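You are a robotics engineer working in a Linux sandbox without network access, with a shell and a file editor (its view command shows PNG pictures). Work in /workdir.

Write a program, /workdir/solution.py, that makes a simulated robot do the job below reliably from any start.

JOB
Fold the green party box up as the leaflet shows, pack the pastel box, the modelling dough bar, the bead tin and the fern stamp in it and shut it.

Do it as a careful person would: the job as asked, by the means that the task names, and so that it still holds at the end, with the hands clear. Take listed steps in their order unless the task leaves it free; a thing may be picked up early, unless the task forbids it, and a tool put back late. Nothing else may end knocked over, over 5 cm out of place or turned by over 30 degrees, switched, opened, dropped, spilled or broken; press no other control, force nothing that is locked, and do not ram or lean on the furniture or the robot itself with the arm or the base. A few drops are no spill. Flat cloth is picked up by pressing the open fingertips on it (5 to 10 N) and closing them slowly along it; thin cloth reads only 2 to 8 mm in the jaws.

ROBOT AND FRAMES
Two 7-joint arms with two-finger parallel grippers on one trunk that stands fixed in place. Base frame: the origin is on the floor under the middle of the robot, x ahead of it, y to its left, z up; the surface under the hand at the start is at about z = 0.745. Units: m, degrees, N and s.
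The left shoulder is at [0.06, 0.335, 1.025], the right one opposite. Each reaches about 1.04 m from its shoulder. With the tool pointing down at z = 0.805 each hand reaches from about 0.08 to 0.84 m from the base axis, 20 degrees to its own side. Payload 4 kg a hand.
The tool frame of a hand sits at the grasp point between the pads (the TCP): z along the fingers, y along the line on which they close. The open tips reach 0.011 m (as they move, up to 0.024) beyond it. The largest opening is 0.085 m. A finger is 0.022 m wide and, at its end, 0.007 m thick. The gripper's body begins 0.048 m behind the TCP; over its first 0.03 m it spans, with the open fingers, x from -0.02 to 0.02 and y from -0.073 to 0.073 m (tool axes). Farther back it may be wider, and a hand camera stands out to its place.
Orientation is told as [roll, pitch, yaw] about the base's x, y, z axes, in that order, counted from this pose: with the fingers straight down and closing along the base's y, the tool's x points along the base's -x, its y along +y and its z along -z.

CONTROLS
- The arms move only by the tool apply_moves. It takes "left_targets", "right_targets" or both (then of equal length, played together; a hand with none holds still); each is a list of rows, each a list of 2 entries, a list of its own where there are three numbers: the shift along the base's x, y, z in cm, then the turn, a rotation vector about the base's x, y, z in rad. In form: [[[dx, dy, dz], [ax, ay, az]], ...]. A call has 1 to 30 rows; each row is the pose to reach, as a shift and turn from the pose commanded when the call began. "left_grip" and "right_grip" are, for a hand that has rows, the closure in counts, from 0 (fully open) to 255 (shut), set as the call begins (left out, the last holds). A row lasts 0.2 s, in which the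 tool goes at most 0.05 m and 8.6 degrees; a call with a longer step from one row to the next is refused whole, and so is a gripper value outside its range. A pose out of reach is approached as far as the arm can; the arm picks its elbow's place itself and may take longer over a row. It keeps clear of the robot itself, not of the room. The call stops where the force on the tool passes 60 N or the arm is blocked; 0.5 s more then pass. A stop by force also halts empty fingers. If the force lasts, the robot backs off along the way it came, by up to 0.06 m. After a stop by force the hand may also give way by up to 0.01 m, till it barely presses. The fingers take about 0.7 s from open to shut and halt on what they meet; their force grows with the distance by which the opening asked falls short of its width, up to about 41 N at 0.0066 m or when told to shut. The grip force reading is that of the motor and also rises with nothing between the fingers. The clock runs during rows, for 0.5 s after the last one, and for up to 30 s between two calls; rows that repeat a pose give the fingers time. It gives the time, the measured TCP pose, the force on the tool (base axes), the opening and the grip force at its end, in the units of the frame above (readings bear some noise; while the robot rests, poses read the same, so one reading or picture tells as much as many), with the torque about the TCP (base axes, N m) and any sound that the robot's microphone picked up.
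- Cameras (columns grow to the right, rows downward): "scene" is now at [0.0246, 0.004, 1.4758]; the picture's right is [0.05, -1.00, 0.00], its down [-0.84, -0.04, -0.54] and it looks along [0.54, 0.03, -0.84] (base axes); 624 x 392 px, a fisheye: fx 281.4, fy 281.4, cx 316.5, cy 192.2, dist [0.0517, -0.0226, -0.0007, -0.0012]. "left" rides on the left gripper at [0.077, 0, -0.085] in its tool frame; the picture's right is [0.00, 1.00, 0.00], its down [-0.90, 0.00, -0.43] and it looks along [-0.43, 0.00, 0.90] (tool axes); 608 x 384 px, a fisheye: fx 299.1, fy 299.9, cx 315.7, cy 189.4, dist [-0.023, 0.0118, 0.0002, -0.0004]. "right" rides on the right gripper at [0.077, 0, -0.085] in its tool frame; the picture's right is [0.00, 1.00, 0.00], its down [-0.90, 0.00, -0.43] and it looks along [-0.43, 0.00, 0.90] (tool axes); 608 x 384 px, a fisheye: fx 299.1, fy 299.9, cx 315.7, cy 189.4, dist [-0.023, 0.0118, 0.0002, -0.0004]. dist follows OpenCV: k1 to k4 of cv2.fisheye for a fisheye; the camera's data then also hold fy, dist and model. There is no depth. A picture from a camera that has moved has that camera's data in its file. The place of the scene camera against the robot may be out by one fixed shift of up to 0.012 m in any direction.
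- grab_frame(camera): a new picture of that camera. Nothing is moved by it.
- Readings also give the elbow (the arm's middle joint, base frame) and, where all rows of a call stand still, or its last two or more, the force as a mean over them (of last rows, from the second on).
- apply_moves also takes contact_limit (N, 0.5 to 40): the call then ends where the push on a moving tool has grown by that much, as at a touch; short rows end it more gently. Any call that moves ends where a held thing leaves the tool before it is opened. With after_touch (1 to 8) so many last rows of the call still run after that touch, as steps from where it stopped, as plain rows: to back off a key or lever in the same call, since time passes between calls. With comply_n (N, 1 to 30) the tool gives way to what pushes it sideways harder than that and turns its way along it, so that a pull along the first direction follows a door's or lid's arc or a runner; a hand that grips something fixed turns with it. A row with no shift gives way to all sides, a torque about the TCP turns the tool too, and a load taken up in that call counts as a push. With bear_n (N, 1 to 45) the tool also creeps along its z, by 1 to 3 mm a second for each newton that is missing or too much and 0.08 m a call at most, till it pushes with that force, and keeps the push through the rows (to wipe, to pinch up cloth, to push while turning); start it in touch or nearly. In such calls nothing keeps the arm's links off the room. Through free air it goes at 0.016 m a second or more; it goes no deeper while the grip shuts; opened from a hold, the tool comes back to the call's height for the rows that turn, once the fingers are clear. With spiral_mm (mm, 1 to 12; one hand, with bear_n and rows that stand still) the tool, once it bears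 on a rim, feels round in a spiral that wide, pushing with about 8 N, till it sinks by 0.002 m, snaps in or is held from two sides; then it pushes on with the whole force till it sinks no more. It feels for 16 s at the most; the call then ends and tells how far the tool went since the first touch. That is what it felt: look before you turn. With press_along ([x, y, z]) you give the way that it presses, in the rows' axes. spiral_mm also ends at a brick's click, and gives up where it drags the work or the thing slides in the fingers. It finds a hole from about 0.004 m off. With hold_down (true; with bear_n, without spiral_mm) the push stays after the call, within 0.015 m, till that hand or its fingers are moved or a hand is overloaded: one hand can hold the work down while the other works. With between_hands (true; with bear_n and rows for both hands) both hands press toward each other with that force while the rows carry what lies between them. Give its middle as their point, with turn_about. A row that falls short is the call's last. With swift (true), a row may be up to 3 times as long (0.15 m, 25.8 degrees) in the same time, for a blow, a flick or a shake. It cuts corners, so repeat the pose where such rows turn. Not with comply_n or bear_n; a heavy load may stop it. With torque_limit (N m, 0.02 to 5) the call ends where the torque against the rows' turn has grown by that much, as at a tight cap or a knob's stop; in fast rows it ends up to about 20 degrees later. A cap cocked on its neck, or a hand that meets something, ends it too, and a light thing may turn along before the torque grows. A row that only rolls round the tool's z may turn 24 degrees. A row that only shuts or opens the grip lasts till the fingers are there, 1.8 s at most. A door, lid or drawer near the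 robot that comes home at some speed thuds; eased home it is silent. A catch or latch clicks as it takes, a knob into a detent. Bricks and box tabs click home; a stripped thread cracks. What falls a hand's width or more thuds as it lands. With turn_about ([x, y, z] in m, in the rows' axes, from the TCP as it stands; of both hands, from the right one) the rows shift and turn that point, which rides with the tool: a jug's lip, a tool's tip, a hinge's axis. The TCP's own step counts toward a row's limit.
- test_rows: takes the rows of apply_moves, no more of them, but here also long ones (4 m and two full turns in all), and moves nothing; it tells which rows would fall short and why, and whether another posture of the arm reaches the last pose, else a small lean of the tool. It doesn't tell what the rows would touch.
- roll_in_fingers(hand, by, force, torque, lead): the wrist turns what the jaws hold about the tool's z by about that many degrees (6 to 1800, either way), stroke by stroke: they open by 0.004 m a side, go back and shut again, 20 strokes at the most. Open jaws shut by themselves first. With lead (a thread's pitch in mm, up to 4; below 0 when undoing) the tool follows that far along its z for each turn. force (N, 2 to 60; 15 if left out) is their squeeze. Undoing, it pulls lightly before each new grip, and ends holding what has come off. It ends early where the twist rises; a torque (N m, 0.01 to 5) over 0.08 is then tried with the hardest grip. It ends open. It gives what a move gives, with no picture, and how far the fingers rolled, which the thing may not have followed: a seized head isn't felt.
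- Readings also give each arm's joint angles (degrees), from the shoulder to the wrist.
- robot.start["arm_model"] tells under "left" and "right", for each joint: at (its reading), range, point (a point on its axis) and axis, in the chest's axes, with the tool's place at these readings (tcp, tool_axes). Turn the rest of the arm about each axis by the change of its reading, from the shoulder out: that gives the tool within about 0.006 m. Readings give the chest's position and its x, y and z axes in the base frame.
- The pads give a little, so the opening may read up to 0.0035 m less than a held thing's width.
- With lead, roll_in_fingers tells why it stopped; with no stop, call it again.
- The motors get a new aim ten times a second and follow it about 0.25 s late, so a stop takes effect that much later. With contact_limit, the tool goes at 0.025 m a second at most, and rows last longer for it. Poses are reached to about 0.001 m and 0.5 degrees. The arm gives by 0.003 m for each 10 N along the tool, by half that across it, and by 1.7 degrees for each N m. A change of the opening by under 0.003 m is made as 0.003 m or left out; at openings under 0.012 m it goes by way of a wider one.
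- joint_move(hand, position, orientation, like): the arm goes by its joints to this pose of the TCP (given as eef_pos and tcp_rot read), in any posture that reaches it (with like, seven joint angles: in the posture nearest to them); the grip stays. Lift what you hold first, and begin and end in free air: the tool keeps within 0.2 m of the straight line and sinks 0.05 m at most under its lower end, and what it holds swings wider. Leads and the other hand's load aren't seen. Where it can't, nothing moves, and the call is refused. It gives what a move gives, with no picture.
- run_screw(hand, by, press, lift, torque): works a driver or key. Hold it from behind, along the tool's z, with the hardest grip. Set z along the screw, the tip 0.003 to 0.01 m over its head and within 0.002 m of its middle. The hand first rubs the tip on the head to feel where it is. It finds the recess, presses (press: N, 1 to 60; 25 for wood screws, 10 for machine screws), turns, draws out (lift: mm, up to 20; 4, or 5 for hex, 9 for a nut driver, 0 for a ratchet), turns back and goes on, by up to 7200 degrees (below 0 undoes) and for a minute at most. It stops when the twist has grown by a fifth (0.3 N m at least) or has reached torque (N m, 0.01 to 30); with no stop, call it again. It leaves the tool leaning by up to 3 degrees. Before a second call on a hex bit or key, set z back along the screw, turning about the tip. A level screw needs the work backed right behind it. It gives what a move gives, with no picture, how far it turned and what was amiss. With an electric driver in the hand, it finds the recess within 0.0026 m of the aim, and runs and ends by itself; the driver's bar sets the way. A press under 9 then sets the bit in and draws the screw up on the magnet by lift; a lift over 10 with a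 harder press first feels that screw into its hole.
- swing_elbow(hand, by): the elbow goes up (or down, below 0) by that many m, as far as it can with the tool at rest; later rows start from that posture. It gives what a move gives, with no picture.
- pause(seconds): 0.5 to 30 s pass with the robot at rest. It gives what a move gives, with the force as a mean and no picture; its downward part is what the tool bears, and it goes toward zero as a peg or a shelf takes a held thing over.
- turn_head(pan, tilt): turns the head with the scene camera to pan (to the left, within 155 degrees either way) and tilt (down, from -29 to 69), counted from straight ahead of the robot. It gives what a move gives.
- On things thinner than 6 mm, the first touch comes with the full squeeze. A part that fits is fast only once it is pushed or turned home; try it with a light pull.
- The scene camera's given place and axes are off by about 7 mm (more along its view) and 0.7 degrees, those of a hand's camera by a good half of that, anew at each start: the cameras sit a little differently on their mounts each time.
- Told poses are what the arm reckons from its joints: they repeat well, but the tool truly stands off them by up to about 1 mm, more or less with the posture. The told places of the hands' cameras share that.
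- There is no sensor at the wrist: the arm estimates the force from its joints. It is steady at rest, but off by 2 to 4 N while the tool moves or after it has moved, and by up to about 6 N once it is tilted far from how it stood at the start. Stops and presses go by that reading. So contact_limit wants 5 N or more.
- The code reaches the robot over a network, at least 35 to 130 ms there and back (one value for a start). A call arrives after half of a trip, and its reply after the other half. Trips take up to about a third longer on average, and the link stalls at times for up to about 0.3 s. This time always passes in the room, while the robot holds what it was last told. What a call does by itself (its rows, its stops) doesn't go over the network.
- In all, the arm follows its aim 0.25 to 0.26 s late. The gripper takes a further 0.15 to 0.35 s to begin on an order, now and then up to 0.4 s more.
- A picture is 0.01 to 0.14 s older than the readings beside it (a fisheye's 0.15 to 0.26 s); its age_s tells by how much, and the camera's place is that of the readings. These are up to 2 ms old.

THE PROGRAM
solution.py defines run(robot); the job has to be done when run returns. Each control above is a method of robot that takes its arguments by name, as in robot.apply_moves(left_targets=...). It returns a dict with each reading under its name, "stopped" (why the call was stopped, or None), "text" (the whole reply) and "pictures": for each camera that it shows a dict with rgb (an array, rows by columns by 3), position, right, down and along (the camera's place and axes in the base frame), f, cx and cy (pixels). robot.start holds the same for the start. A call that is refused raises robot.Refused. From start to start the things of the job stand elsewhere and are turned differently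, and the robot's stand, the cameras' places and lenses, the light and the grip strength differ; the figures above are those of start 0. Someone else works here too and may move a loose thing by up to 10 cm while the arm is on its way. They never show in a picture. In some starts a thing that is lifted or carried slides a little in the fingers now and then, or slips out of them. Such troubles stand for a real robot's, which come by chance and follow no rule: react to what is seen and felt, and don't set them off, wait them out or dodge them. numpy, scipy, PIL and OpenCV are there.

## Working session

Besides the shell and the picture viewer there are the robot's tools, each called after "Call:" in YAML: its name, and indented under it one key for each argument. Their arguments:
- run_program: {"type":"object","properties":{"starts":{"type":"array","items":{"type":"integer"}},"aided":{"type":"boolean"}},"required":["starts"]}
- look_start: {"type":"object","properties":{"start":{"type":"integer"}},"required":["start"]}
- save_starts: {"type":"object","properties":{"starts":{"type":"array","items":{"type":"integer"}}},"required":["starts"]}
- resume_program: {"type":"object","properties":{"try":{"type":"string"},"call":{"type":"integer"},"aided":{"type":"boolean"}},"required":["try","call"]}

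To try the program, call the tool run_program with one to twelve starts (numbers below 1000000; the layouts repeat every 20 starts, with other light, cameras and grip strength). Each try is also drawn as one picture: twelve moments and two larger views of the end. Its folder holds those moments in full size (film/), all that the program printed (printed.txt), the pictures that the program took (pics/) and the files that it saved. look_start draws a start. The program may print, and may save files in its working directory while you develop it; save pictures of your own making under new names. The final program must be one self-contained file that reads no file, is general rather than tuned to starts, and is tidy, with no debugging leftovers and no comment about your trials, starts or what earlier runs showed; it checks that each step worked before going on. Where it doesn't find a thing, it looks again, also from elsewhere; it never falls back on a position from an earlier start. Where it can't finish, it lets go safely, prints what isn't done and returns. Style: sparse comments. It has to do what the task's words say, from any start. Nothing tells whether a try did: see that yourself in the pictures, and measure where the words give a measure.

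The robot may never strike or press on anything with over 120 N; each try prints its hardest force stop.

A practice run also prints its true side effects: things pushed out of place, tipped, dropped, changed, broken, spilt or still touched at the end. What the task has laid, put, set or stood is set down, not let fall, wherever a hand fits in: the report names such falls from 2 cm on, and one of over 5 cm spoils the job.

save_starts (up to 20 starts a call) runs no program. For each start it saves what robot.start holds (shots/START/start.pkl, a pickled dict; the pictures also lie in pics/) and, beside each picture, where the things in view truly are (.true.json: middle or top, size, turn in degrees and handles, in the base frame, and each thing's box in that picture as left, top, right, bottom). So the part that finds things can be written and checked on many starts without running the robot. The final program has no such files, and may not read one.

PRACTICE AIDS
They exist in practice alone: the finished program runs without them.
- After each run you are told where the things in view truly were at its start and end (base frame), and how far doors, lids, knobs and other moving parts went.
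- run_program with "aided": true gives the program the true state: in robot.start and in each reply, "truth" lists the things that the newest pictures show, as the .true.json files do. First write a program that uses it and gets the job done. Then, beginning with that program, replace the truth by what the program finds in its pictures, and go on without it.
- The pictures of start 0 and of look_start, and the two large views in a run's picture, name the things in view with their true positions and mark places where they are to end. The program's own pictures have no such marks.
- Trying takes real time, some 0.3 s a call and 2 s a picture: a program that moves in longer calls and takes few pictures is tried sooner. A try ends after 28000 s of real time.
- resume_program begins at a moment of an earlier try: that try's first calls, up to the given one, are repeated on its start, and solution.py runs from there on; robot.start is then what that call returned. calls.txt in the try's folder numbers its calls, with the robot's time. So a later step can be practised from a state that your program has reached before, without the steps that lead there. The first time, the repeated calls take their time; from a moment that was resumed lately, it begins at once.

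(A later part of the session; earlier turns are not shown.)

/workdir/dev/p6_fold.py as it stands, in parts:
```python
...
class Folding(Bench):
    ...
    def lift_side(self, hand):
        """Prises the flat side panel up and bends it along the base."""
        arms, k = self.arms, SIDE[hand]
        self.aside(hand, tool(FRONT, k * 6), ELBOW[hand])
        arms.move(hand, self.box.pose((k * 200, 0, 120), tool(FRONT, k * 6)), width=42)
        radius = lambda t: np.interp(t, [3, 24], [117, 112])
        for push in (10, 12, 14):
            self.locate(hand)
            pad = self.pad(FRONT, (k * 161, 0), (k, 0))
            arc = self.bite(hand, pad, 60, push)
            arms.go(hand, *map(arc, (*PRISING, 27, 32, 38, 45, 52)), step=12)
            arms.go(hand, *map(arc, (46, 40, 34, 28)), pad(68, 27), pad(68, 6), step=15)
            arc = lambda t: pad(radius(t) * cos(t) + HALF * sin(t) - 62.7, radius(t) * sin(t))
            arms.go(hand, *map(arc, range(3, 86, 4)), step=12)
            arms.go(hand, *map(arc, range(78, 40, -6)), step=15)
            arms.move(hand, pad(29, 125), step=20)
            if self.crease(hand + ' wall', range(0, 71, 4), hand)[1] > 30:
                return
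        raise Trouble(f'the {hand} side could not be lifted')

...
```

```bash
cd /workdir && cat dev/p7_pack.py dev/p8_close.py dev/p9_run.py dev/shim.py
```

```text
BOARD, FLOOR = 9, 3
TILT = 10  # keeps the outer knuckle above the side wall


def grasp_pose(item, frame, foot, tilt=0):
    """The hand on an item whose foot is at that height, tipped about the item's lower edge toward -u * tilt."""
    width = item.size[item.grip]
    edge = np.array([-np.sign(tilt) * width / 2, 0, 0])
    tipped = rot([0, -tilt, 0])
    point = edge + tipped @ ([0, 0, 3 + 11 * sin(item.lean)] - edge) + [0, 0, foot]
    return frame.pose(point, tipped @ tool(FRONT, 0, -item.lean), (0, 0, tip_length(width)))


class Packing(Folding):
    """Puts the favours in the tray."""

    def front_wall(self, hand, z, slide=0):
        return self.box.pose((SIDE[hand] * (20.6 + 0.4 * z), -62.3, z - slide), facing(hand, 22))

    def pinch_front(self, hand):
        arms = self.arms
        for _ in range(3):
            self.locate(hand)
            arms.move(hand, self.front_wall(hand, 110), self.front_wall(hand, 70), width=24, step=30)
            if arms.feel(hand, self.front_wall(hand, 36)) < 15:
                arms.grip(hand, 0)
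                if 1.5 < arms.width(hand) < 8:
                    return
            arms.grip(hand, 24)
            arms.move(hand, self.front_wall(hand, 150), step=25)
        raise Trouble('the front wall could not be gripped')

    def release_front(self, hand):
        self.arms.go(hand, self.front_wall(hand, 36), step=3)
        self.arms.grip(hand, 24)
        self.arms.move(hand, self.front_wall(hand, 130), step=25)

    def set_tray_ready(self):
        for hand in SIDE:
            self.arms.park(hand)
        for _ in range(2):
            goal = self.better_place(PACKING, self.locate()[0])
            if goal is None:
                return
            grasp = (-35, -62, 36), facing('left', 22)
            way = plan_slide(self.place(), goal, TRAY, grasp, self.edge, self.room)[1]
            self.arms.jump('left', self.box.pose((-130, -90, 200), facing('left', 22)))
            self.pinch_front('left')
            self.carry_along(way)
            self.release_front('left')
            self.arms.park('left')

    def spot_item(self, item):
        """Where an item lies, as seen from the head or else from high over the table; None if it is not seen."""
        near, span = (self.edge + 240, -110), (240, 360)
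        score, place = find_item(self.look('scene')[0], self.state, item, near, span, BOARD)
        for y in (-250, -80):
            if score < 0.5:
                self.arms.jump('right', within_reach('right', WORLD.pose((near[0], y, 330), tool(90))))
                score, place = find_item(self.look('right')[0], self.state, item, near, span, BOARD)
        return place if score > 0.4 else None

    def grasp_frame(self, item, place):
        """Of the two ways round to take an item, the one that suits the arm, and the elbow's swivel for it."""
        def cost(frame, swivel):
            angles, distance = posture('right', grasp_pose(item, frame, 50), swivel)
            camera = self.box.local(frame.world((0, -90, 0)))
            near_lid = np.hypot(max(camera[0] - 136, 0), camera[1] - 62)
            margins = 150 - abs(angles[6]), 135 - angles[3], 700 - distance, near_lid - 40
            return sum(min(margin, 0) ** 2 for margin in margins) + abs(wrap(frame.yaw - self.box.yaw)) / 4 + abs(swivel - 40)

        frames = [Frame(*place[:2], place[2] + 90 * item.grip + half) for half in (0, 180)]
        return min(((frame, swivel) for frame in frames for swivel in (10, 25, 40, 60)), key=lambda way: cost(*way))

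    def pick(self, item, place, crowded):
        """Returns whether the right hand has lifted the item, which was last seen at `place`.

        If it may be crowded by its neighbours, the fingertips first shove them aside.
        """
        arms, hand, width = self.arms, 'right', item.size[item.grip]
        for _ in range(4):
            frame, swivel = self.grasp_frame(item, place)
            hover = within_reach(hand, grasp_pose(item._replace(lean=0), frame, 120))
            arms.swing(hand, hover, swivel, width=min(width + 20, 83))
            arms.settle(hand, hover, swivel)
            score, seen = find_item(self.look(hand)[0], self.state, item, place[:2], (130, 130), BOARD)
            if score < 0.5:
                return False
            seen[2] = place[2] + wrap(seen[2] - place[2], 180)
            shift, place = seen - place, seen
            if np.linalg.norm(shift) < 20:
                break
        frame = Frame(*place[:2], frame.yaw + shift[2])
        arms.move(hand, grasp_pose(item, frame, 34), width=width + 7 if crowded else None)
        if crowded and arms.feel(hand, grasp_pose(item, frame, BOARD + 6), step=3) < 6:
            point, turn = arms.pose(hand)[0] + [0, 0, 1], arms.aim[hand][1]
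            arms.go(hand, *((point + frame.axes[:, 0] * by, turn) for by in (0, 15, -15, 3, 0)), step=5)
        arms.feel(hand, grasp_pose(item, frame, -14), step=3)
        retracted = tip_length(width) - tip_length(arms.width(hand))
        surface = arms.pose(hand)[0][2] - grasp_pose(item, frame, 0)[0][2] + 3 + retracted
        if surface < BOARD + 8:
            arms.go(hand, grasp_pose(item, frame, surface), step=5)
            self.take(item)
        arms.move(hand, within_reach(hand, arms.raised(hand, 55)), step=20)
        if self.holds(item):
            self.to_gate(tool(FRONT, 0, -item.lean), 84)
        return self.holds(item)

    def pick_inside(self, item, place):
        """Returns whether the right hand has lifted an item that has slipped into the tray."""
        arms, hand, width = self.arms, 'right', item.size[item.grip]
        twist = wrap(place[2] + 90 * item.grip - self.box.yaw, 180)
        frame = Frame(*place[:2], self.box.yaw + twist)
        u, v, _ = self.box.local(frame.origin)
        if abs(twist) > 35 or v > 5 + 2 * item.lean:
            return False
        tilt = np.sign(u) * np.clip(abs(u) + width / 2 - 56, 0, TILT)
        point, turn = grasp_pose(item, frame, FLOOR, tilt)
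        arms.move(hand, (point - 80 * turn[:, 2], turn), width=width + 10)
        if arms.feel(hand, (point, turn)) < 9:
            self.take(item)
        arms.move(hand, (point - 80 * turn[:, 2], turn), step=20)
        return self.holds(item)

    def take(self, item):
        arms, opening = self.arms, self.arms.width('right')
        arms.grip('right', item.size[item.grip] - 8)
        self.carried = item
        if not self.holds(item):
            arms.grip('right', min(opening, 85))

    def holds(self, item):
        return abs(self.arms.width('right') - item.size[item.grip] + 1.5) < 4.5

    def to_gate(self, turn, height):
        """Takes the right hand round the raised lid to a point beside the tray."""
        arms, box = self.arms, self.box
        point, now = arms.aim['right']
        u, v, z = box.local(point + 24 * now[:, 2])
        if u < 250 and v > 30:
            arms.move('right', box.pose((250, v, z), box.axes.T @ now))
        arms.swing('right', box.pose((250, -20, height), turn))

    def put_in(self, item):
        """Returns whether the item was set down in the tray: at its spot, or failing that in the middle."""
        arms, hand = self.arms, 'right'
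        at = lambda u, v: Frame(*self.box.world((u, v, 0))[:2], self.box.yaw)
        for u, v in (item.spot, (0, 0)):
            over = at(0.7 * u, v - 78 * sin(item.lean))
            arms.move(hand, grasp_pose(item, over, 78))
            view = self.locate(hand)[1]
            score, seen = find_item(view, self.state, item, over.origin[:2], (15, 15), 78)
            if score > 0.5:
                slid = over.local((*seen[:2], 0))[1]
                v -= np.clip(slid - np.clip(slid, -4, 2), -10, 10)
            point, turn = grasp_pose(item, at(u, v), FLOOR - 1, np.sign(u) * TILT)
            above = point - 72 * turn[:, 2], turn
            arms.move(hand, above)
            if not self.holds(item):
                return False
            short, held = arms.feel(hand, (point, turn)), self.holds(item)
            if short < 24 or not held:
                arms.grip(hand, item.size[item.grip] + 8)
                self.carried = None
                arms.move(hand, arms.drawn_back(hand, 20), step=6)
                arms.move(hand, arms.drawn_back(hand, 70))
                return held
            arms.move(hand, above, step=20)
        raise Trouble(f'there is no room for the {item.name}')

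    def in_tray(self, place):
        u, v, _ = self.box.local((*place[:2], 0))
        return abs(u) < 85 and abs(v) < 56

    def spot_inside(self, item):
        """Where an item lies in the tray; None if it is not seen there."""
        box = self.box
        self.arms.move('right', box.pose((0, -15, 150), tool(FRONT)), width=85)
        score, place = find_item(self.look('right')[0], self.state, item, box.origin[:2], (90, 90), FLOOR)
        self.to_gate(tool(FRONT - 30), 140)
        return place if score > 0.4 and self.in_tray(place) else None

    def spot_items(self, *items):
        self.arms.park('right')
        self.locate()
        places = [self.spot_item(item) for item in items]
        self.arms.jump('right', self.box.pose((250, -20, 200), tool(FRONT - 30)))
        return places

    def pack_item(self, item, place):
        """Returns whether the item lies in the tray after a few goes."""
        set_down = False
        for attempt in range(4):
            if place is None:
                place, = self.spot_items(item)
            if place is None:
                return set_down
            inside = self.in_tray(place)
            lifted = self.pick_inside(item, place) if inside else self.pick(item, place, crowded=attempt > 0)
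            set_down = lifted and self.put_in(item)
            place = self.spot_inside(item) if inside or lifted else None
            if place is not None and (set_down or inside and not lifted):
                break
        return place is not None

    def pack(self):
        self.set_tray_ready()
        waiting = [item for item, place in zip(ITEMS, self.spot_items(*ITEMS)) if not self.pack_item(item, place)]
        waiting = [item.name for item in waiting if not self.pack_item(item, None)]
        if waiting:
            raise Trouble('could not pack the ' + ' and the '.join(waiting))


def on_lid(lid, flap, along_flap, along_lid=120, out=0):
    """(v, z) of a point on the lid or its flap; `lid` is the lid's angle above shut."""
    slope = lid - flap
    return np.array([62.5 - along_lid * cos(lid) - along_flap * cos(slope) + out * sin(slope),
                     60.5 + along_lid * sin(lid) + along_flap * sin(slope) + out * cos(slope)])


class Closing(Packing):
    """Folds the lid's wings and flap and tucks the lid in."""

    def fold_wing(self, hand):
        """Sweeps the wing round with the front finger and pinches it flat on the lid."""
        arms, box, k, turn, width = self.arms, self.box, SIDE[hand], facing(hand, 55), 60
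        front = -np.sign(turn[1, 1])
        corners = np.array([(i * x, front * y, z) for x, y, z in ((11, 0, 0), (11, 6.5, 0), (8, 13, -7))
                            for i in (-1, 1)])

        def at(t, shift=(0, 0, 0)):
            r, z = np.interp(t, [60, 120], [37, 36]), np.interp(t, [50, 110], [106.5, 119.5])
            normal = np.array([k * sin(t), cos(t), 0])
            point = touching(np.array([k * (87.3 + r * cos(t)), 63 - r * sin(t), z]) + normal * HALF,
                             normal, turn, corners)
            return box.pose(point + shift, turn, (0, front * width / 2, tip_length(width)))

        for _ in range(2):
            arms.move(hand, at(-12, (k * 60, -60, 40)), at(-12, (k * 55, 0, 30)), at(-12), width=width, step=30)
            arms.move(hand, *map(at, range(0, 121, 10)), box.pose((k * 53, 61.5, 120), turn), step=9)
            arms.grip(hand, 30)
            arms.grip(hand, 0)
            if 4 < arms.width(hand) < 16:
                self.state[hand + ' wing'] = 100
                return
            self.release_wing(hand)
        raise Trouble(f'the {hand} wing could not be folded')

    def release_wing(self, hand):
        k, turn = SIDE[hand], facing(hand, 55)
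        self.arms.grip(hand, 64)
        self.arms.move(hand, self.box.pose((k * 110, 61.5, 120), turn), self.box.pose((k * 160, 50, 150), turn), step=12)

    def fold_flap(self):
        arms, hand, box = self.arms, 'right', self.box

        def at(t, shift=(0, 0, 0)):
            turn, normal = facing(hand, 35, np.interp(t, [0, 50], [8, 0])), np.array([0, cos(t), sin(t)])
            return box.pose(touching((-10, *on_lid(90.5, t, 42, out=HALF)), normal, turn) + shift, turn)

        arms.move(hand, box.pose((60, -20, 270), facing(hand, 35, 8)), at(-12, (30, 0, 45)), at(-12), width=0, step=30)
        arms.move(hand, *map(at, range(0, 111, 10)), step=10)
        arms.move(hand, *map(at, np.linspace(110, 45, 6)), at(45, (0, 0, 30)), step=15)
        self.state['flap'] = 50

    def tuck_lid(self):
        """Lowers the lid with the back finger while the front one keeps the flap bent and guides it in."""
        arms, hand, box = self.arms, 'right', self.box

        def cradle(lid, flap, up=0):
            point = on_lid(lid, flap, 34, out=HALF)
            depth = 2.5 - (point - on_lid(lid, 0, 0)) @ [sin(lid), cos(lid)]
            lean = max(0, np.degrees(np.arcsin(depth / 45)) - lid)
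            turn = rot([lean, 0, 0]) @ facing(hand, np.interp(lid, [25, 70], [10, 25]))
            return box.pose((10, point[0], point[1] + up), turn, (-11, -np.sign(turn[1, 1]) * 22.5, tip_length(45)))

        def on_top(lid, r, lean):
            turn = rot([lean, 0, 0]) @ facing(hand, 10)
            return box.pose((10, *on_lid(lid, 0, 0, r, HALF)), turn, (-11, np.sign(turn[1, 1]) * 31, tip_length(62)))

        start, flap = 90 - self.state['lid'], self.state['flap']
        way = ((90, 56), (80, 62), (70, 66), (60, 68), (50, 65), (42, 75), (36, 90), (32, 102), (29, 112), (24, 113),
               (20, 112))
        arms.move(hand, cradle(start, flap, 40), cradle(start, flap, 5), width=45, step=20)
        arms.move(hand, *(cradle(*angles) for angles in way if angles[0] <= max(start, 36) + 4), step=7)
        arms.go(hand, on_top(19, 80, 30), on_top(19, 80, 30), width=62)
        arms.go(hand, *(on_top(lid, 84, 15) for lid in (14, 8, 3, 0, -2, -4)), step=3)
        arms.move(hand, on_top(15, 84, 15), step=5)
        arms.move(hand, arms.raised(hand, 130))
        arms.move(hand, box.pose((230, 0, 170), facing(hand, 45)), box.pose((215, 0, 60), facing(hand, 65)), width=85)
        self.state.update({'lid': 90, 'flap': 90, 'left wing': 90, 'right wing': 90})

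    def close(self):
        arms = self.arms
        self.aside('right', facing('right', 50), 10, 170)
        arms.jump('left', self.box.pose((-130, -90, 200), facing('left', 22)), 55)
        for hand in ('right', 'left'):
            holder = OTHER[hand]
            self.pinch_front(holder)
            arms.go(holder, self.front_wall(holder, 36, 8), step=3)
< truncated lines 303-380 >
...*1000,yaw,t['tilt'])
    def changes(s):
        d={k:round(v) for k,v in s.A.items() if abs(v-s.shown.get(k,0))>2}; s.shown.update({k:s.A[k] for k in d})
        return ' '.join(f'{k}={v}' for k,v in sorted(d.items()))
_R=None; _J=None
def _where():
    return '>'.join(f.function for f in inspect.stack()[2:][::-1] if f.function not in('run','_run','work','<module>','main','move','go','_go','attempt','<lambda>','swing','let_up','raised','fold_tray','fold_until','DEV','STEP','pack','close','feel','calibrate_left','calibrate_right') and f.filename==_where.__code__.co_filename)
def _off():
    if _R.tp is None or _J is None or not hasattr(_J,'box'): return ''
    d=_J.box.local([*_R.tp[:2],0]); return f'd({d[0]:.0f},{d[1]:.0f},{wrap(_R.tp[2]-_J.box.yaw):.1f})'+(f' TILT{_R.tp[3]}' if _R.tp[3] else '')
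def _swivel(a,h):
    p,R=a.pose(h); k=-SIDE[h]; sh=np.array([60,335*k,280]); d=p-309.5*R[:,2]-sh; n=np.linalg.norm(d); d/=n
    out=np.cross([0,0,k],d); out/=np.linalg.norm(out); up=np.cross(d,out)*k; e=np.array(a.reply[h+'_elbow'])*1000-[0,0,TABLE]-sh
    return np.degrees(np.arctan2(e@out,e@up)),n
_go0=Arms.go; _POSES=[]
def _go(s,h,*way,**kw):
    ok=_go0(s,h,*way,**kw); p,R=s.pose(h); F=_J.box if _J is not None and hasattr(_J,'box') else WORLD; w=s.width(h)
    ex=['touch' if 'changed by as much' in l else l[:150] for l in s.reply['text'].split('\n') if l and not l.startswith(('left','right','chest','head','clock'))]
    q=s.reply[h+'_joint angles']; sw,n=_swivel(s,h); t=F.local(p+R[:,2]*tip_length(w)); f=s.force(h)@F.axes
    warn=abs(q[6])>165 or q[3]>140 or n>722 or abs(q[5])>110 or abs(q[5])<15 or (not ok and 'touch' not in ex)
    _POSES.append((_where(),h,[(F.local(a),F.axes.T@b) for a,b in way],kw.get('width')))
    log(_R.n,_where(),h[0].upper(),'(%.0f %.0f %.0f) F(%.0f %.0f %.0f) w%.0f'%(*t,*f,w)+(' h%.0f'%s.force(OTHER[h])[2] if s.force(OTHER[h])[2]>8 and 'lock' in _where() else ''),_off(),_R.changes() if 'lock_side' not in _where() else _foot(h[0]),('sw%.0f n%.0f q%s'%(sw,n,[round(x) for x in q])) if warn or sw<0 else '','' if ok or 'touch' in ex else '!!FAIL',*ex)
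    return ok
Arms.go=_go
_run=run
def print(*a): log('PRINT',*a); builtins.print(*a)
def run(robot):
    global _R
    _R=_Rob(robot); _R.digest()
    try: (DEV if 'DEV' in globals() else _run)(_R)
    except Exception: log(traceback.format_exc()[-250:]); builtins.print("FAILED",traceback.format_exc()[-100:])
    finally: pickle.dump(_POSES,open('poses.pkl','wb'))
_init0=Bench.__init__
def _init(s,r):
    global _J
    _init0(s,r); _J=s
Bench.__init__=_init
_fit0=fit; _last=[None]
def fit(views,state,free,*a):
    r=_fit0(views,state,free,*a); _last[0]=r
    if any(isinstance(k,tuple) for k in free): log('  cal',[v.camera for v in views],'%.2f'%r[1],np.array([r[0][k] for k in free]),_R.tp)
    return r
_loc0=Bench.locate
def _locate(s,*h):
    try: return _loc0(s,*h)
    finally:
        r=_last[0]; _STATES[_R.n]=dict(s.state); pickle.dump(_STATES,open('states.pkl','wb'))
        log(_R.n,'LOCATE',*h,'%.2f'%r[1],s.place(),_off(),'sd',np.array([r[2][k] for k in POSE]),' '.join(f"{''.join(w[0] for w in k.split()) if ' ' in k else k}={s.state[k]:.0f}" for k in PANELS if s.state[k] and abs(s.state[k]-90)>4),'|',_R.changes())
_STATES={}
Bench.locate=_locate
_scan0=scan
def scan(v,st,name,ang):
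    r=_scan0(v,st,name,ang); log(_R.n,' scan',name,r,[x.camera for x in v],_R.changes()); return r
_bp0=Bench.better_place
def _bp(s,stage,scene):
    g=_bp0(s,stage,scene); p=s.place() if g is None else g
    log('  plan',s.place(),'->',g,'edge',s.edge,'margins',np.array([room_at(s.room,spread_out(stage.free,p)).min(),spread_out(stage.supported,p)[...,0].min()-s.edge,reach_margin(stage.wrists,p)])); return g
Bench.better_place=_bp
_fi0=find_item
def find_item(view,state,item,near,span,foot):
    sc,p=_fi0(view,state,item,near,span,foot); t=[t for t in _R.T if t['name']==item.name]; x=''
    if t:
        t=t[0]; c=np.array(t['centre'])*1000-[0,0,TABLE]; x='true box'+str(_J.box.local(c))+' tilt%s err(%.0f %.0f %.0f)'%(t['tilt'],*((p[:2]-c[:2])@_J.box.axes[:2,:2]),wrap(p[2]-t['yaw'],180))
    log(_R.n,' ITEM',item.name.split()[-2],view.camera,'%.2f'%sc,p,x); return sc,p

def _fk(h,q):
    k=-SIDE[h]; A=Rot.from_euler('ZYZ',[-k*q[0],q[1],k*q[2]],degrees=True).as_matrix(); B=A@rot([0,q[3],0]); W=B@Rot.from_euler('ZYZ',[k*q[4],q[5],k*q[6]],degrees=True).as_matrix()
    return np.array([60,335*k,280])+420.8*A[:,2]+314.4*B[:,2]+333*W[:,2]
_jump0=Arms.jump
def _jump(s,h,pose,swivel=40):
    q0=np.array(s.reply[h+'_joint angles']); _jump0(s,h,pose,swivel); q1=np.array(s.reply[h+'_joint angles']); w=_where()
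    if 'settle' in w:
        P=np.array([_fk(h,q0+(q1-q0)*t) for t in np.linspace(0,1,21)]); L=_J.box.local(P)
        log(_R.n,'SETTLE',w.split('>')[-4:-2],h[0].upper(),'tip u %.0f..%.0f v %.0f..%.0f z %.0f..%.0f'%tuple(x for i in range(3) for x in (L[:,i].min(),L[:,i].max())),'dq',np.round(q1-q0).astype(int))
Arms.jump=_jump
def _foot(c):
    A=_R.A
    try: o,t,i=A[c+'o'],A[c+'t'],A[c+'i']
    except KeyError: return ''
    p=np.array([98.3,1.5])+sum(l*np.array([cos(a),sin(a)]) for l,a in ((59.2,o),(7.2,o+t),(59.3,o+t+i)))
    return 'o%.1f t%.1f i%.1f foot(%.1f %.1f)'%(o,t,i,*p)
```

```bash
cd /workdir && sed -n 75,200p dev/p8_close.py; cat dev/p9_run.py; sed -n 1,45p dev/shim.py; cat R V S
```

```text
        arms.go(hand, on_top(19, 80, 30), on_top(19, 80, 30), width=62)
        arms.go(hand, *(on_top(lid, 84, 15) for lid in (14, 8, 3, 0, -2, -4)), step=3)
        arms.move(hand, on_top(15, 84, 15), step=5)
        arms.move(hand, arms.raised(hand, 130))
        arms.move(hand, box.pose((230, 0, 170), facing(hand, 45)), box.pose((215, 0, 60), facing(hand, 65)), width=85)
        self.state.update({'lid': 90, 'flap': 90, 'left wing': 90, 'right wing': 90})

    def close(self):
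        arms = self.arms
        self.aside('right', facing('right', 50), 10, 170)
        arms.jump('left', self.box.pose((-130, -90, 200), facing('left', 22)), 55)
        for hand in ('right', 'left'):
            holder = OTHER[hand]
            self.pinch_front(holder)
            arms.go(holder, self.front_wall(holder, 36, 8), step=3)
            self.fold_wing(hand)
            if hand == 'right':
                arms.wait(2)
                self.release_wing(hand)
            self.release_front(holder)
            if hand == 'right':
                self.aside(holder, facing(holder, 50), 35, 170)
                arms.move(hand, self.box.pose((150, -90, 180), facing(hand, 22)))
                arms.settle(hand, arms.aim[hand], 52)
        self.fold_until('flap', 30, 'right', self.fold_flap)
        self.release_wing('left')
        self.aside('left', tool(180, -20), 20)
        self.locate()
        self.press('left', (-99, -8, 59), tool(180, -28), (-6, 0, 27), width=70, high=115)
        self.locate('right')
        self.state.update({'lid': 0, 'flap': 50})
        self.fold_until('lid', 82, 'right', self.tuck_lid)
        arms.let_up('left', 100)


class Job(Closing):
    def let_go(self):
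        """Sets down whatever is still held, and takes both hands clear."""
        arms = self.arms
        arms.aim = {hand: arms.pose(hand) for hand in SIDE}
        if self.carried and self.holds(self.carried):
            arms.feel('right', arms.raised('right', -arms.aim['right'][0][2]))
        for hand in SIDE:
            arms.grip(hand, min(arms.width(hand) + 12, 85))
            arms.go(hand, arms.raised(hand, 60), step=10)
        for hand in SIDE:
            arms.park(hand)

    def work(self):
        steps = (('find the box', (self.find_blank, self.calibrate_left, self.lay_blank_ready, self.calibrate_right)),
                 ('fold the tray', (self.fold_tray,)), ('pack the favours', (self.pack,)), ('shut the lid', (self.close,)))
        for i, (_, parts) in enumerate(steps):
            try:
                for part in parts:
                    part()
            except (Trouble, self.robot.Refused) as trouble:
                print(f'Stopped: {trouble}. Not done: ' + ', '.join(name for name, _ in steps[i:]) + '.')
                return
        print('The box is folded, packed and shut.')


def run(robot):
    job = Job(robot)
    job.work()
    try:
        job.let_go()
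    except (Trouble, robot.Refused) as trouble:
        print(f'The hands are not quite clear: {trouble}.')


import inspect, builtins, pickle, traceback
np.set_printoptions(precision=1, suppress=True, linewidth=220)
_LOG=open('log.txt','w')
def log(*a): _LOG.write(' '.join(str(x) for x in a)+'\n'); _LOG.flush()
_SHORT={'front wall':'F','back wall':'B','lid':'L','tuck flap':'T'}
for s_,c_ in(('left','l'),('right','r')):
    for n_,k_ in(('front ear','fe'),('back ear','be'),('outer wall','o'),('wall top','t'),('inner wall','i'),('lid wing','w')): _SHORT[s_+' '+n_]=c_+k_
class _Rob:
    def __init__(s,r): s._r=r; s.start=r.start; s.Refused=r.Refused; s.n=0; s.T=r.start.get('truth',[]); s.A={}; s.shown={}; s.tp=None
    def __getattr__(s,k):
        f=getattr(s._r,k)
        def g(**kw):
            r=f(**kw); s.n+=1
            if 'left the tool' in (r.get('stopped') or ''): log(s.n,'  STOP',r['stopped'][:150],'w',r['left_width'],r['right_width'],r['right_eef_pos'])
            if r.get('truth'): s.T=r['truth']; s.digest()
            return r
        return g
    def digest(s):
        s.A.update({_SHORT[t['name'][16:]]:t['now'] for t in s.T if 'now' in t and t['name'][16:] in _SHORT})
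        b=[t for t in s.T if t['name']=='green party box']
        if b:
            t=b[0]; yaw=t['yaw']; ax=[np.degrees(np.arctan2(p['axis'][1],p['axis'][0])) for p in s.T if p['name'].endswith(('front wall','back wall','outer wall'))]
            yaw+=np.mean([(a-yaw+45)%90-45 for a in ax]+[0]); s.tp=(t['centre'][0]*1000,t['centre'][1]*1000,yaw,t['tilt'])
    def changes(s):
        d={k:round(v) for k,v in s.A.items() if abs(v-s.shown.get(k,0))>2}; s.shown.update({k:s.A[k] for k in d})
        return ' '.join(f'{k}={v}' for k,v in sorted(d.items()))
_R=None; _J=None
def _where():
    return '>'.join(f.function for f in inspect.stack()[2:][::-1] if f.function not in('run','_run','work','<module>','main','move','go','_go','attempt','<lambda>','swing','let_up','raised','fold_tray','fold_until','DEV','STEP','pack','close','feel','calibrate_left','calibrate_right') and f.filename==_where.__code__.co_filename)
def _off():
    if _R.tp is None or _J is None or not hasattr(_J,'box'): return ''
    d=_J.box.local([*_R.tp[:2],0]); return f'd({d[0]:.0f},{d[1]:.0f},{wrap(_R.tp[2]-_J.box.yaw):.1f})'+(f' TILT{_R.tp[3]}' if _R.tp[3] else '')
def _swivel(a,h):
    p,R=a.pose(h); k=-SIDE[h]; sh=np.array([60,335*k,280]); d=p-309.5*R[:,2]-sh; n=np.linalg.norm(d); d/=n
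    out=np.cross([0,0,k],d); out/=np.linalg.norm(out); up=np.cross(d,out)*k; e=np.array(a.reply[h+'_elbow'])*1000-[0,0,TABLE]-sh
    return np.degrees(np.arctan2(e@out,e@up)),n
_go0=Arms.go; _POSES=[]
def _go(s,h,*way,**kw):
    ok=_go0(s,h,*way,**kw); p,R=s.pose(h); F=_J.box if _J is not None and hasattr(_J,'box') else WORLD; w=s.width(h)
    ex=['touch' if 'changed by as much' in l else l[:150] for l in s.reply['text'].split('\n') if l and not l.startswith(('left','right','chest','head','clock'))]
    q=s.reply[h+'_joint angles']; sw,n=_swivel(s,h); t=F.local(p+R[:,2]*tip_length(w)); f=s.force(h)@F.axes
    warn=abs(q[6])>165 or q[3]>140 or n>722 or abs(q[5])>110 or abs(q[5])<15 or (not ok and 'touch' not in ex)
    _POSES.append((_where(),h,[(F.local(a),F.axes.T@b) for a,b in way],kw.get('width')))
#!/bin/bash
# ./R run call extra.py : build for resume_program; extra.py defines STEP(j)
cd /workdir
python3 - "$@" <<'P' > dev/_resume.py
import sys,pickle,glob
d=sorted(glob.glob(f'/workdir/runs/*{sys.argv[1]}*'))[-1]; n=int(sys.argv[2]); S=pickle.load(open(d+'/states.pkl','rb'))
k=max(c for c in S if c<=n); print('_N0=%d'%n); print('_STATE=',{a:(round(float(b),3) if not isinstance(b,(dict,list,tuple)) else b) for a,b in S[k].items()})
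print(open(sys.argv[3]).read())
print('''def DEV(robot):
    _R.n=_N0; j=Job(robot); j.state.update(_STATE); _STATES[_N0]=dict(j.state); pickle.dump(_STATES,open('states.pkl','wb')); STEP(j)''')
P
./B dev/_resume.py
#!/bin/bash
# ./V run [from] [to]: condensed log
python3 - "$@" <<'P'
import sys,re,glob
d=sorted(glob.glob(f'/workdir/runs/*{sys.argv[1]}*'))[-1]; a=int(sys.argv[2]) if len(sys.argv)>2 else 0; b=int(sys.argv[3]) if len(sys.argv)>3 else 9999
L=[l.rstrip() for l in open(d+'/log.txt')]; n=0; prev=None; pd=None
for i,l in enumerate(L):
    m=re.match(r'(\d+) (\S*)',l)
    if m: n=int(m[1])
    if not a<=n<=b: continue
    plain=m and re.search(r'd\([^)]*\)\s*$',l)
    nxt=re.match(r'(\d+) (\S*)',L[i+1]) if i+1<len(L) else None
    if plain and (re.search('park|jump|viewpoint|aside|settle',m[2]) or (nxt and nxt[2]==m[2] and re.search('press|bite',m[2]))): continue
    if m and m[2]!='LOCATE':
        if m[2]==prev: l=l.replace(m[2],'.',1)
        prev=m[2]; k=re.search(r'd\([^)]*\)',l)
        if k and k[0]==pd: l=l.replace(k[0],'')
        if k: pd=k[0]
    print(re.sub(r'np.float64|\s+(?= )','',re.sub(r'(\.\d)\d{3,}',r'\1',l))[:200])
P
#!/bin/bash
# ./S run : anomalies only
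python3 - "$@" <<'P'
import sys,re,glob
for d in sorted(glob.glob(f'/workdir/runs/*{sys.argv[1]}*')):
    print('==',d[14:]); A={}; sc=[]; it=[]; loc=[]
    for l in open(d+'/log.txt'):
        l=re.sub(r'np.float64|\s+(?= )','',re.sub(r'(\.\d)\d{3,}',r'\1',l.rstrip()))
        if 'LOCATE' in l: A.update(re.findall(r'(\w+)=(-?\d+)',l.split('|')[1]))
        else: A.update(re.findall(r' (\w+)=(-?\d+)',l))
        m=re.search(r'scan (.*) \((.*)\.0, (.*)\.0\)',l)
        if m:
            k={'front':'F','back':'B','lid':'L','flap':'T'}.get(m[1]) or ''.join(w[0] for w in m[1].split()); sc.append(f'{k}:{m[2]}..{m[3]}({A.get(k)})'); continue
        if 'LOCATE' in l:
            m=re.search(r' (\d\.\d\d) .* d\((-?\d+),(-?\d+),(-?[\d.]+)\)',l)
            if m and (float(m[1])<.8 or max(abs(int(m[2])),abs(int(m[3])))>2 or abs(float(m[4]))>1.2): loc.append(f'{l.split()[0]}:{m[1]}({m[2]},{m[3]},{m[4]})')
            continue
        m=re.search(r'ITEM (\w+) (\w+) (\S+) .*true box\[(.*)\] tilt(\d+) err\((.*)\)',l)
        if m:
            e=[abs(int(x)) for x in m[6].split()]; z=float(m[4].split()[2])
            if float(m[3])<.6 or int(m[5])>3 or (m[2]=='right' and max(e[:2])>3) or max(e[:2])>14: print(l[:150])
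            continue
        if 'ITEM' in l: print(l[:150]); continue
        m=re.search(r'F\((-?\d+) (-?\d+) (-?\d+)\)',l); big=m and sum(int(x)**2 for x in m.groups())>44**2
        if re.search(r'plan|FAIL|PRINT|Error|STOP.*right hand.*[1-9]\]$|stopped',l) and not re.search('STOP.*left hand|FAIL.*XX',l) or big: print(l[:170])
    print('scans',*sc); print('locates',*loc); print('end',' '.join(f'{k}={v}' for k,v in sorted(A.items()) if abs(int(v)-90)>4 or k in 'LT'))
P
```

```bash
cd /workdir && sed -i "s/range(0, 71, 4), hand)\[1\] > 30:/range(0, 71, 4), hand)[1] > 24:/" dev/p6_fold.py && grep -n "range(0, 71" dev/p6_fold.py && ./B
```

```text
189:            if self.crease(hand + ' wall', range(0, 71, 4), hand)[1] > 24:
1486 solution.py
```

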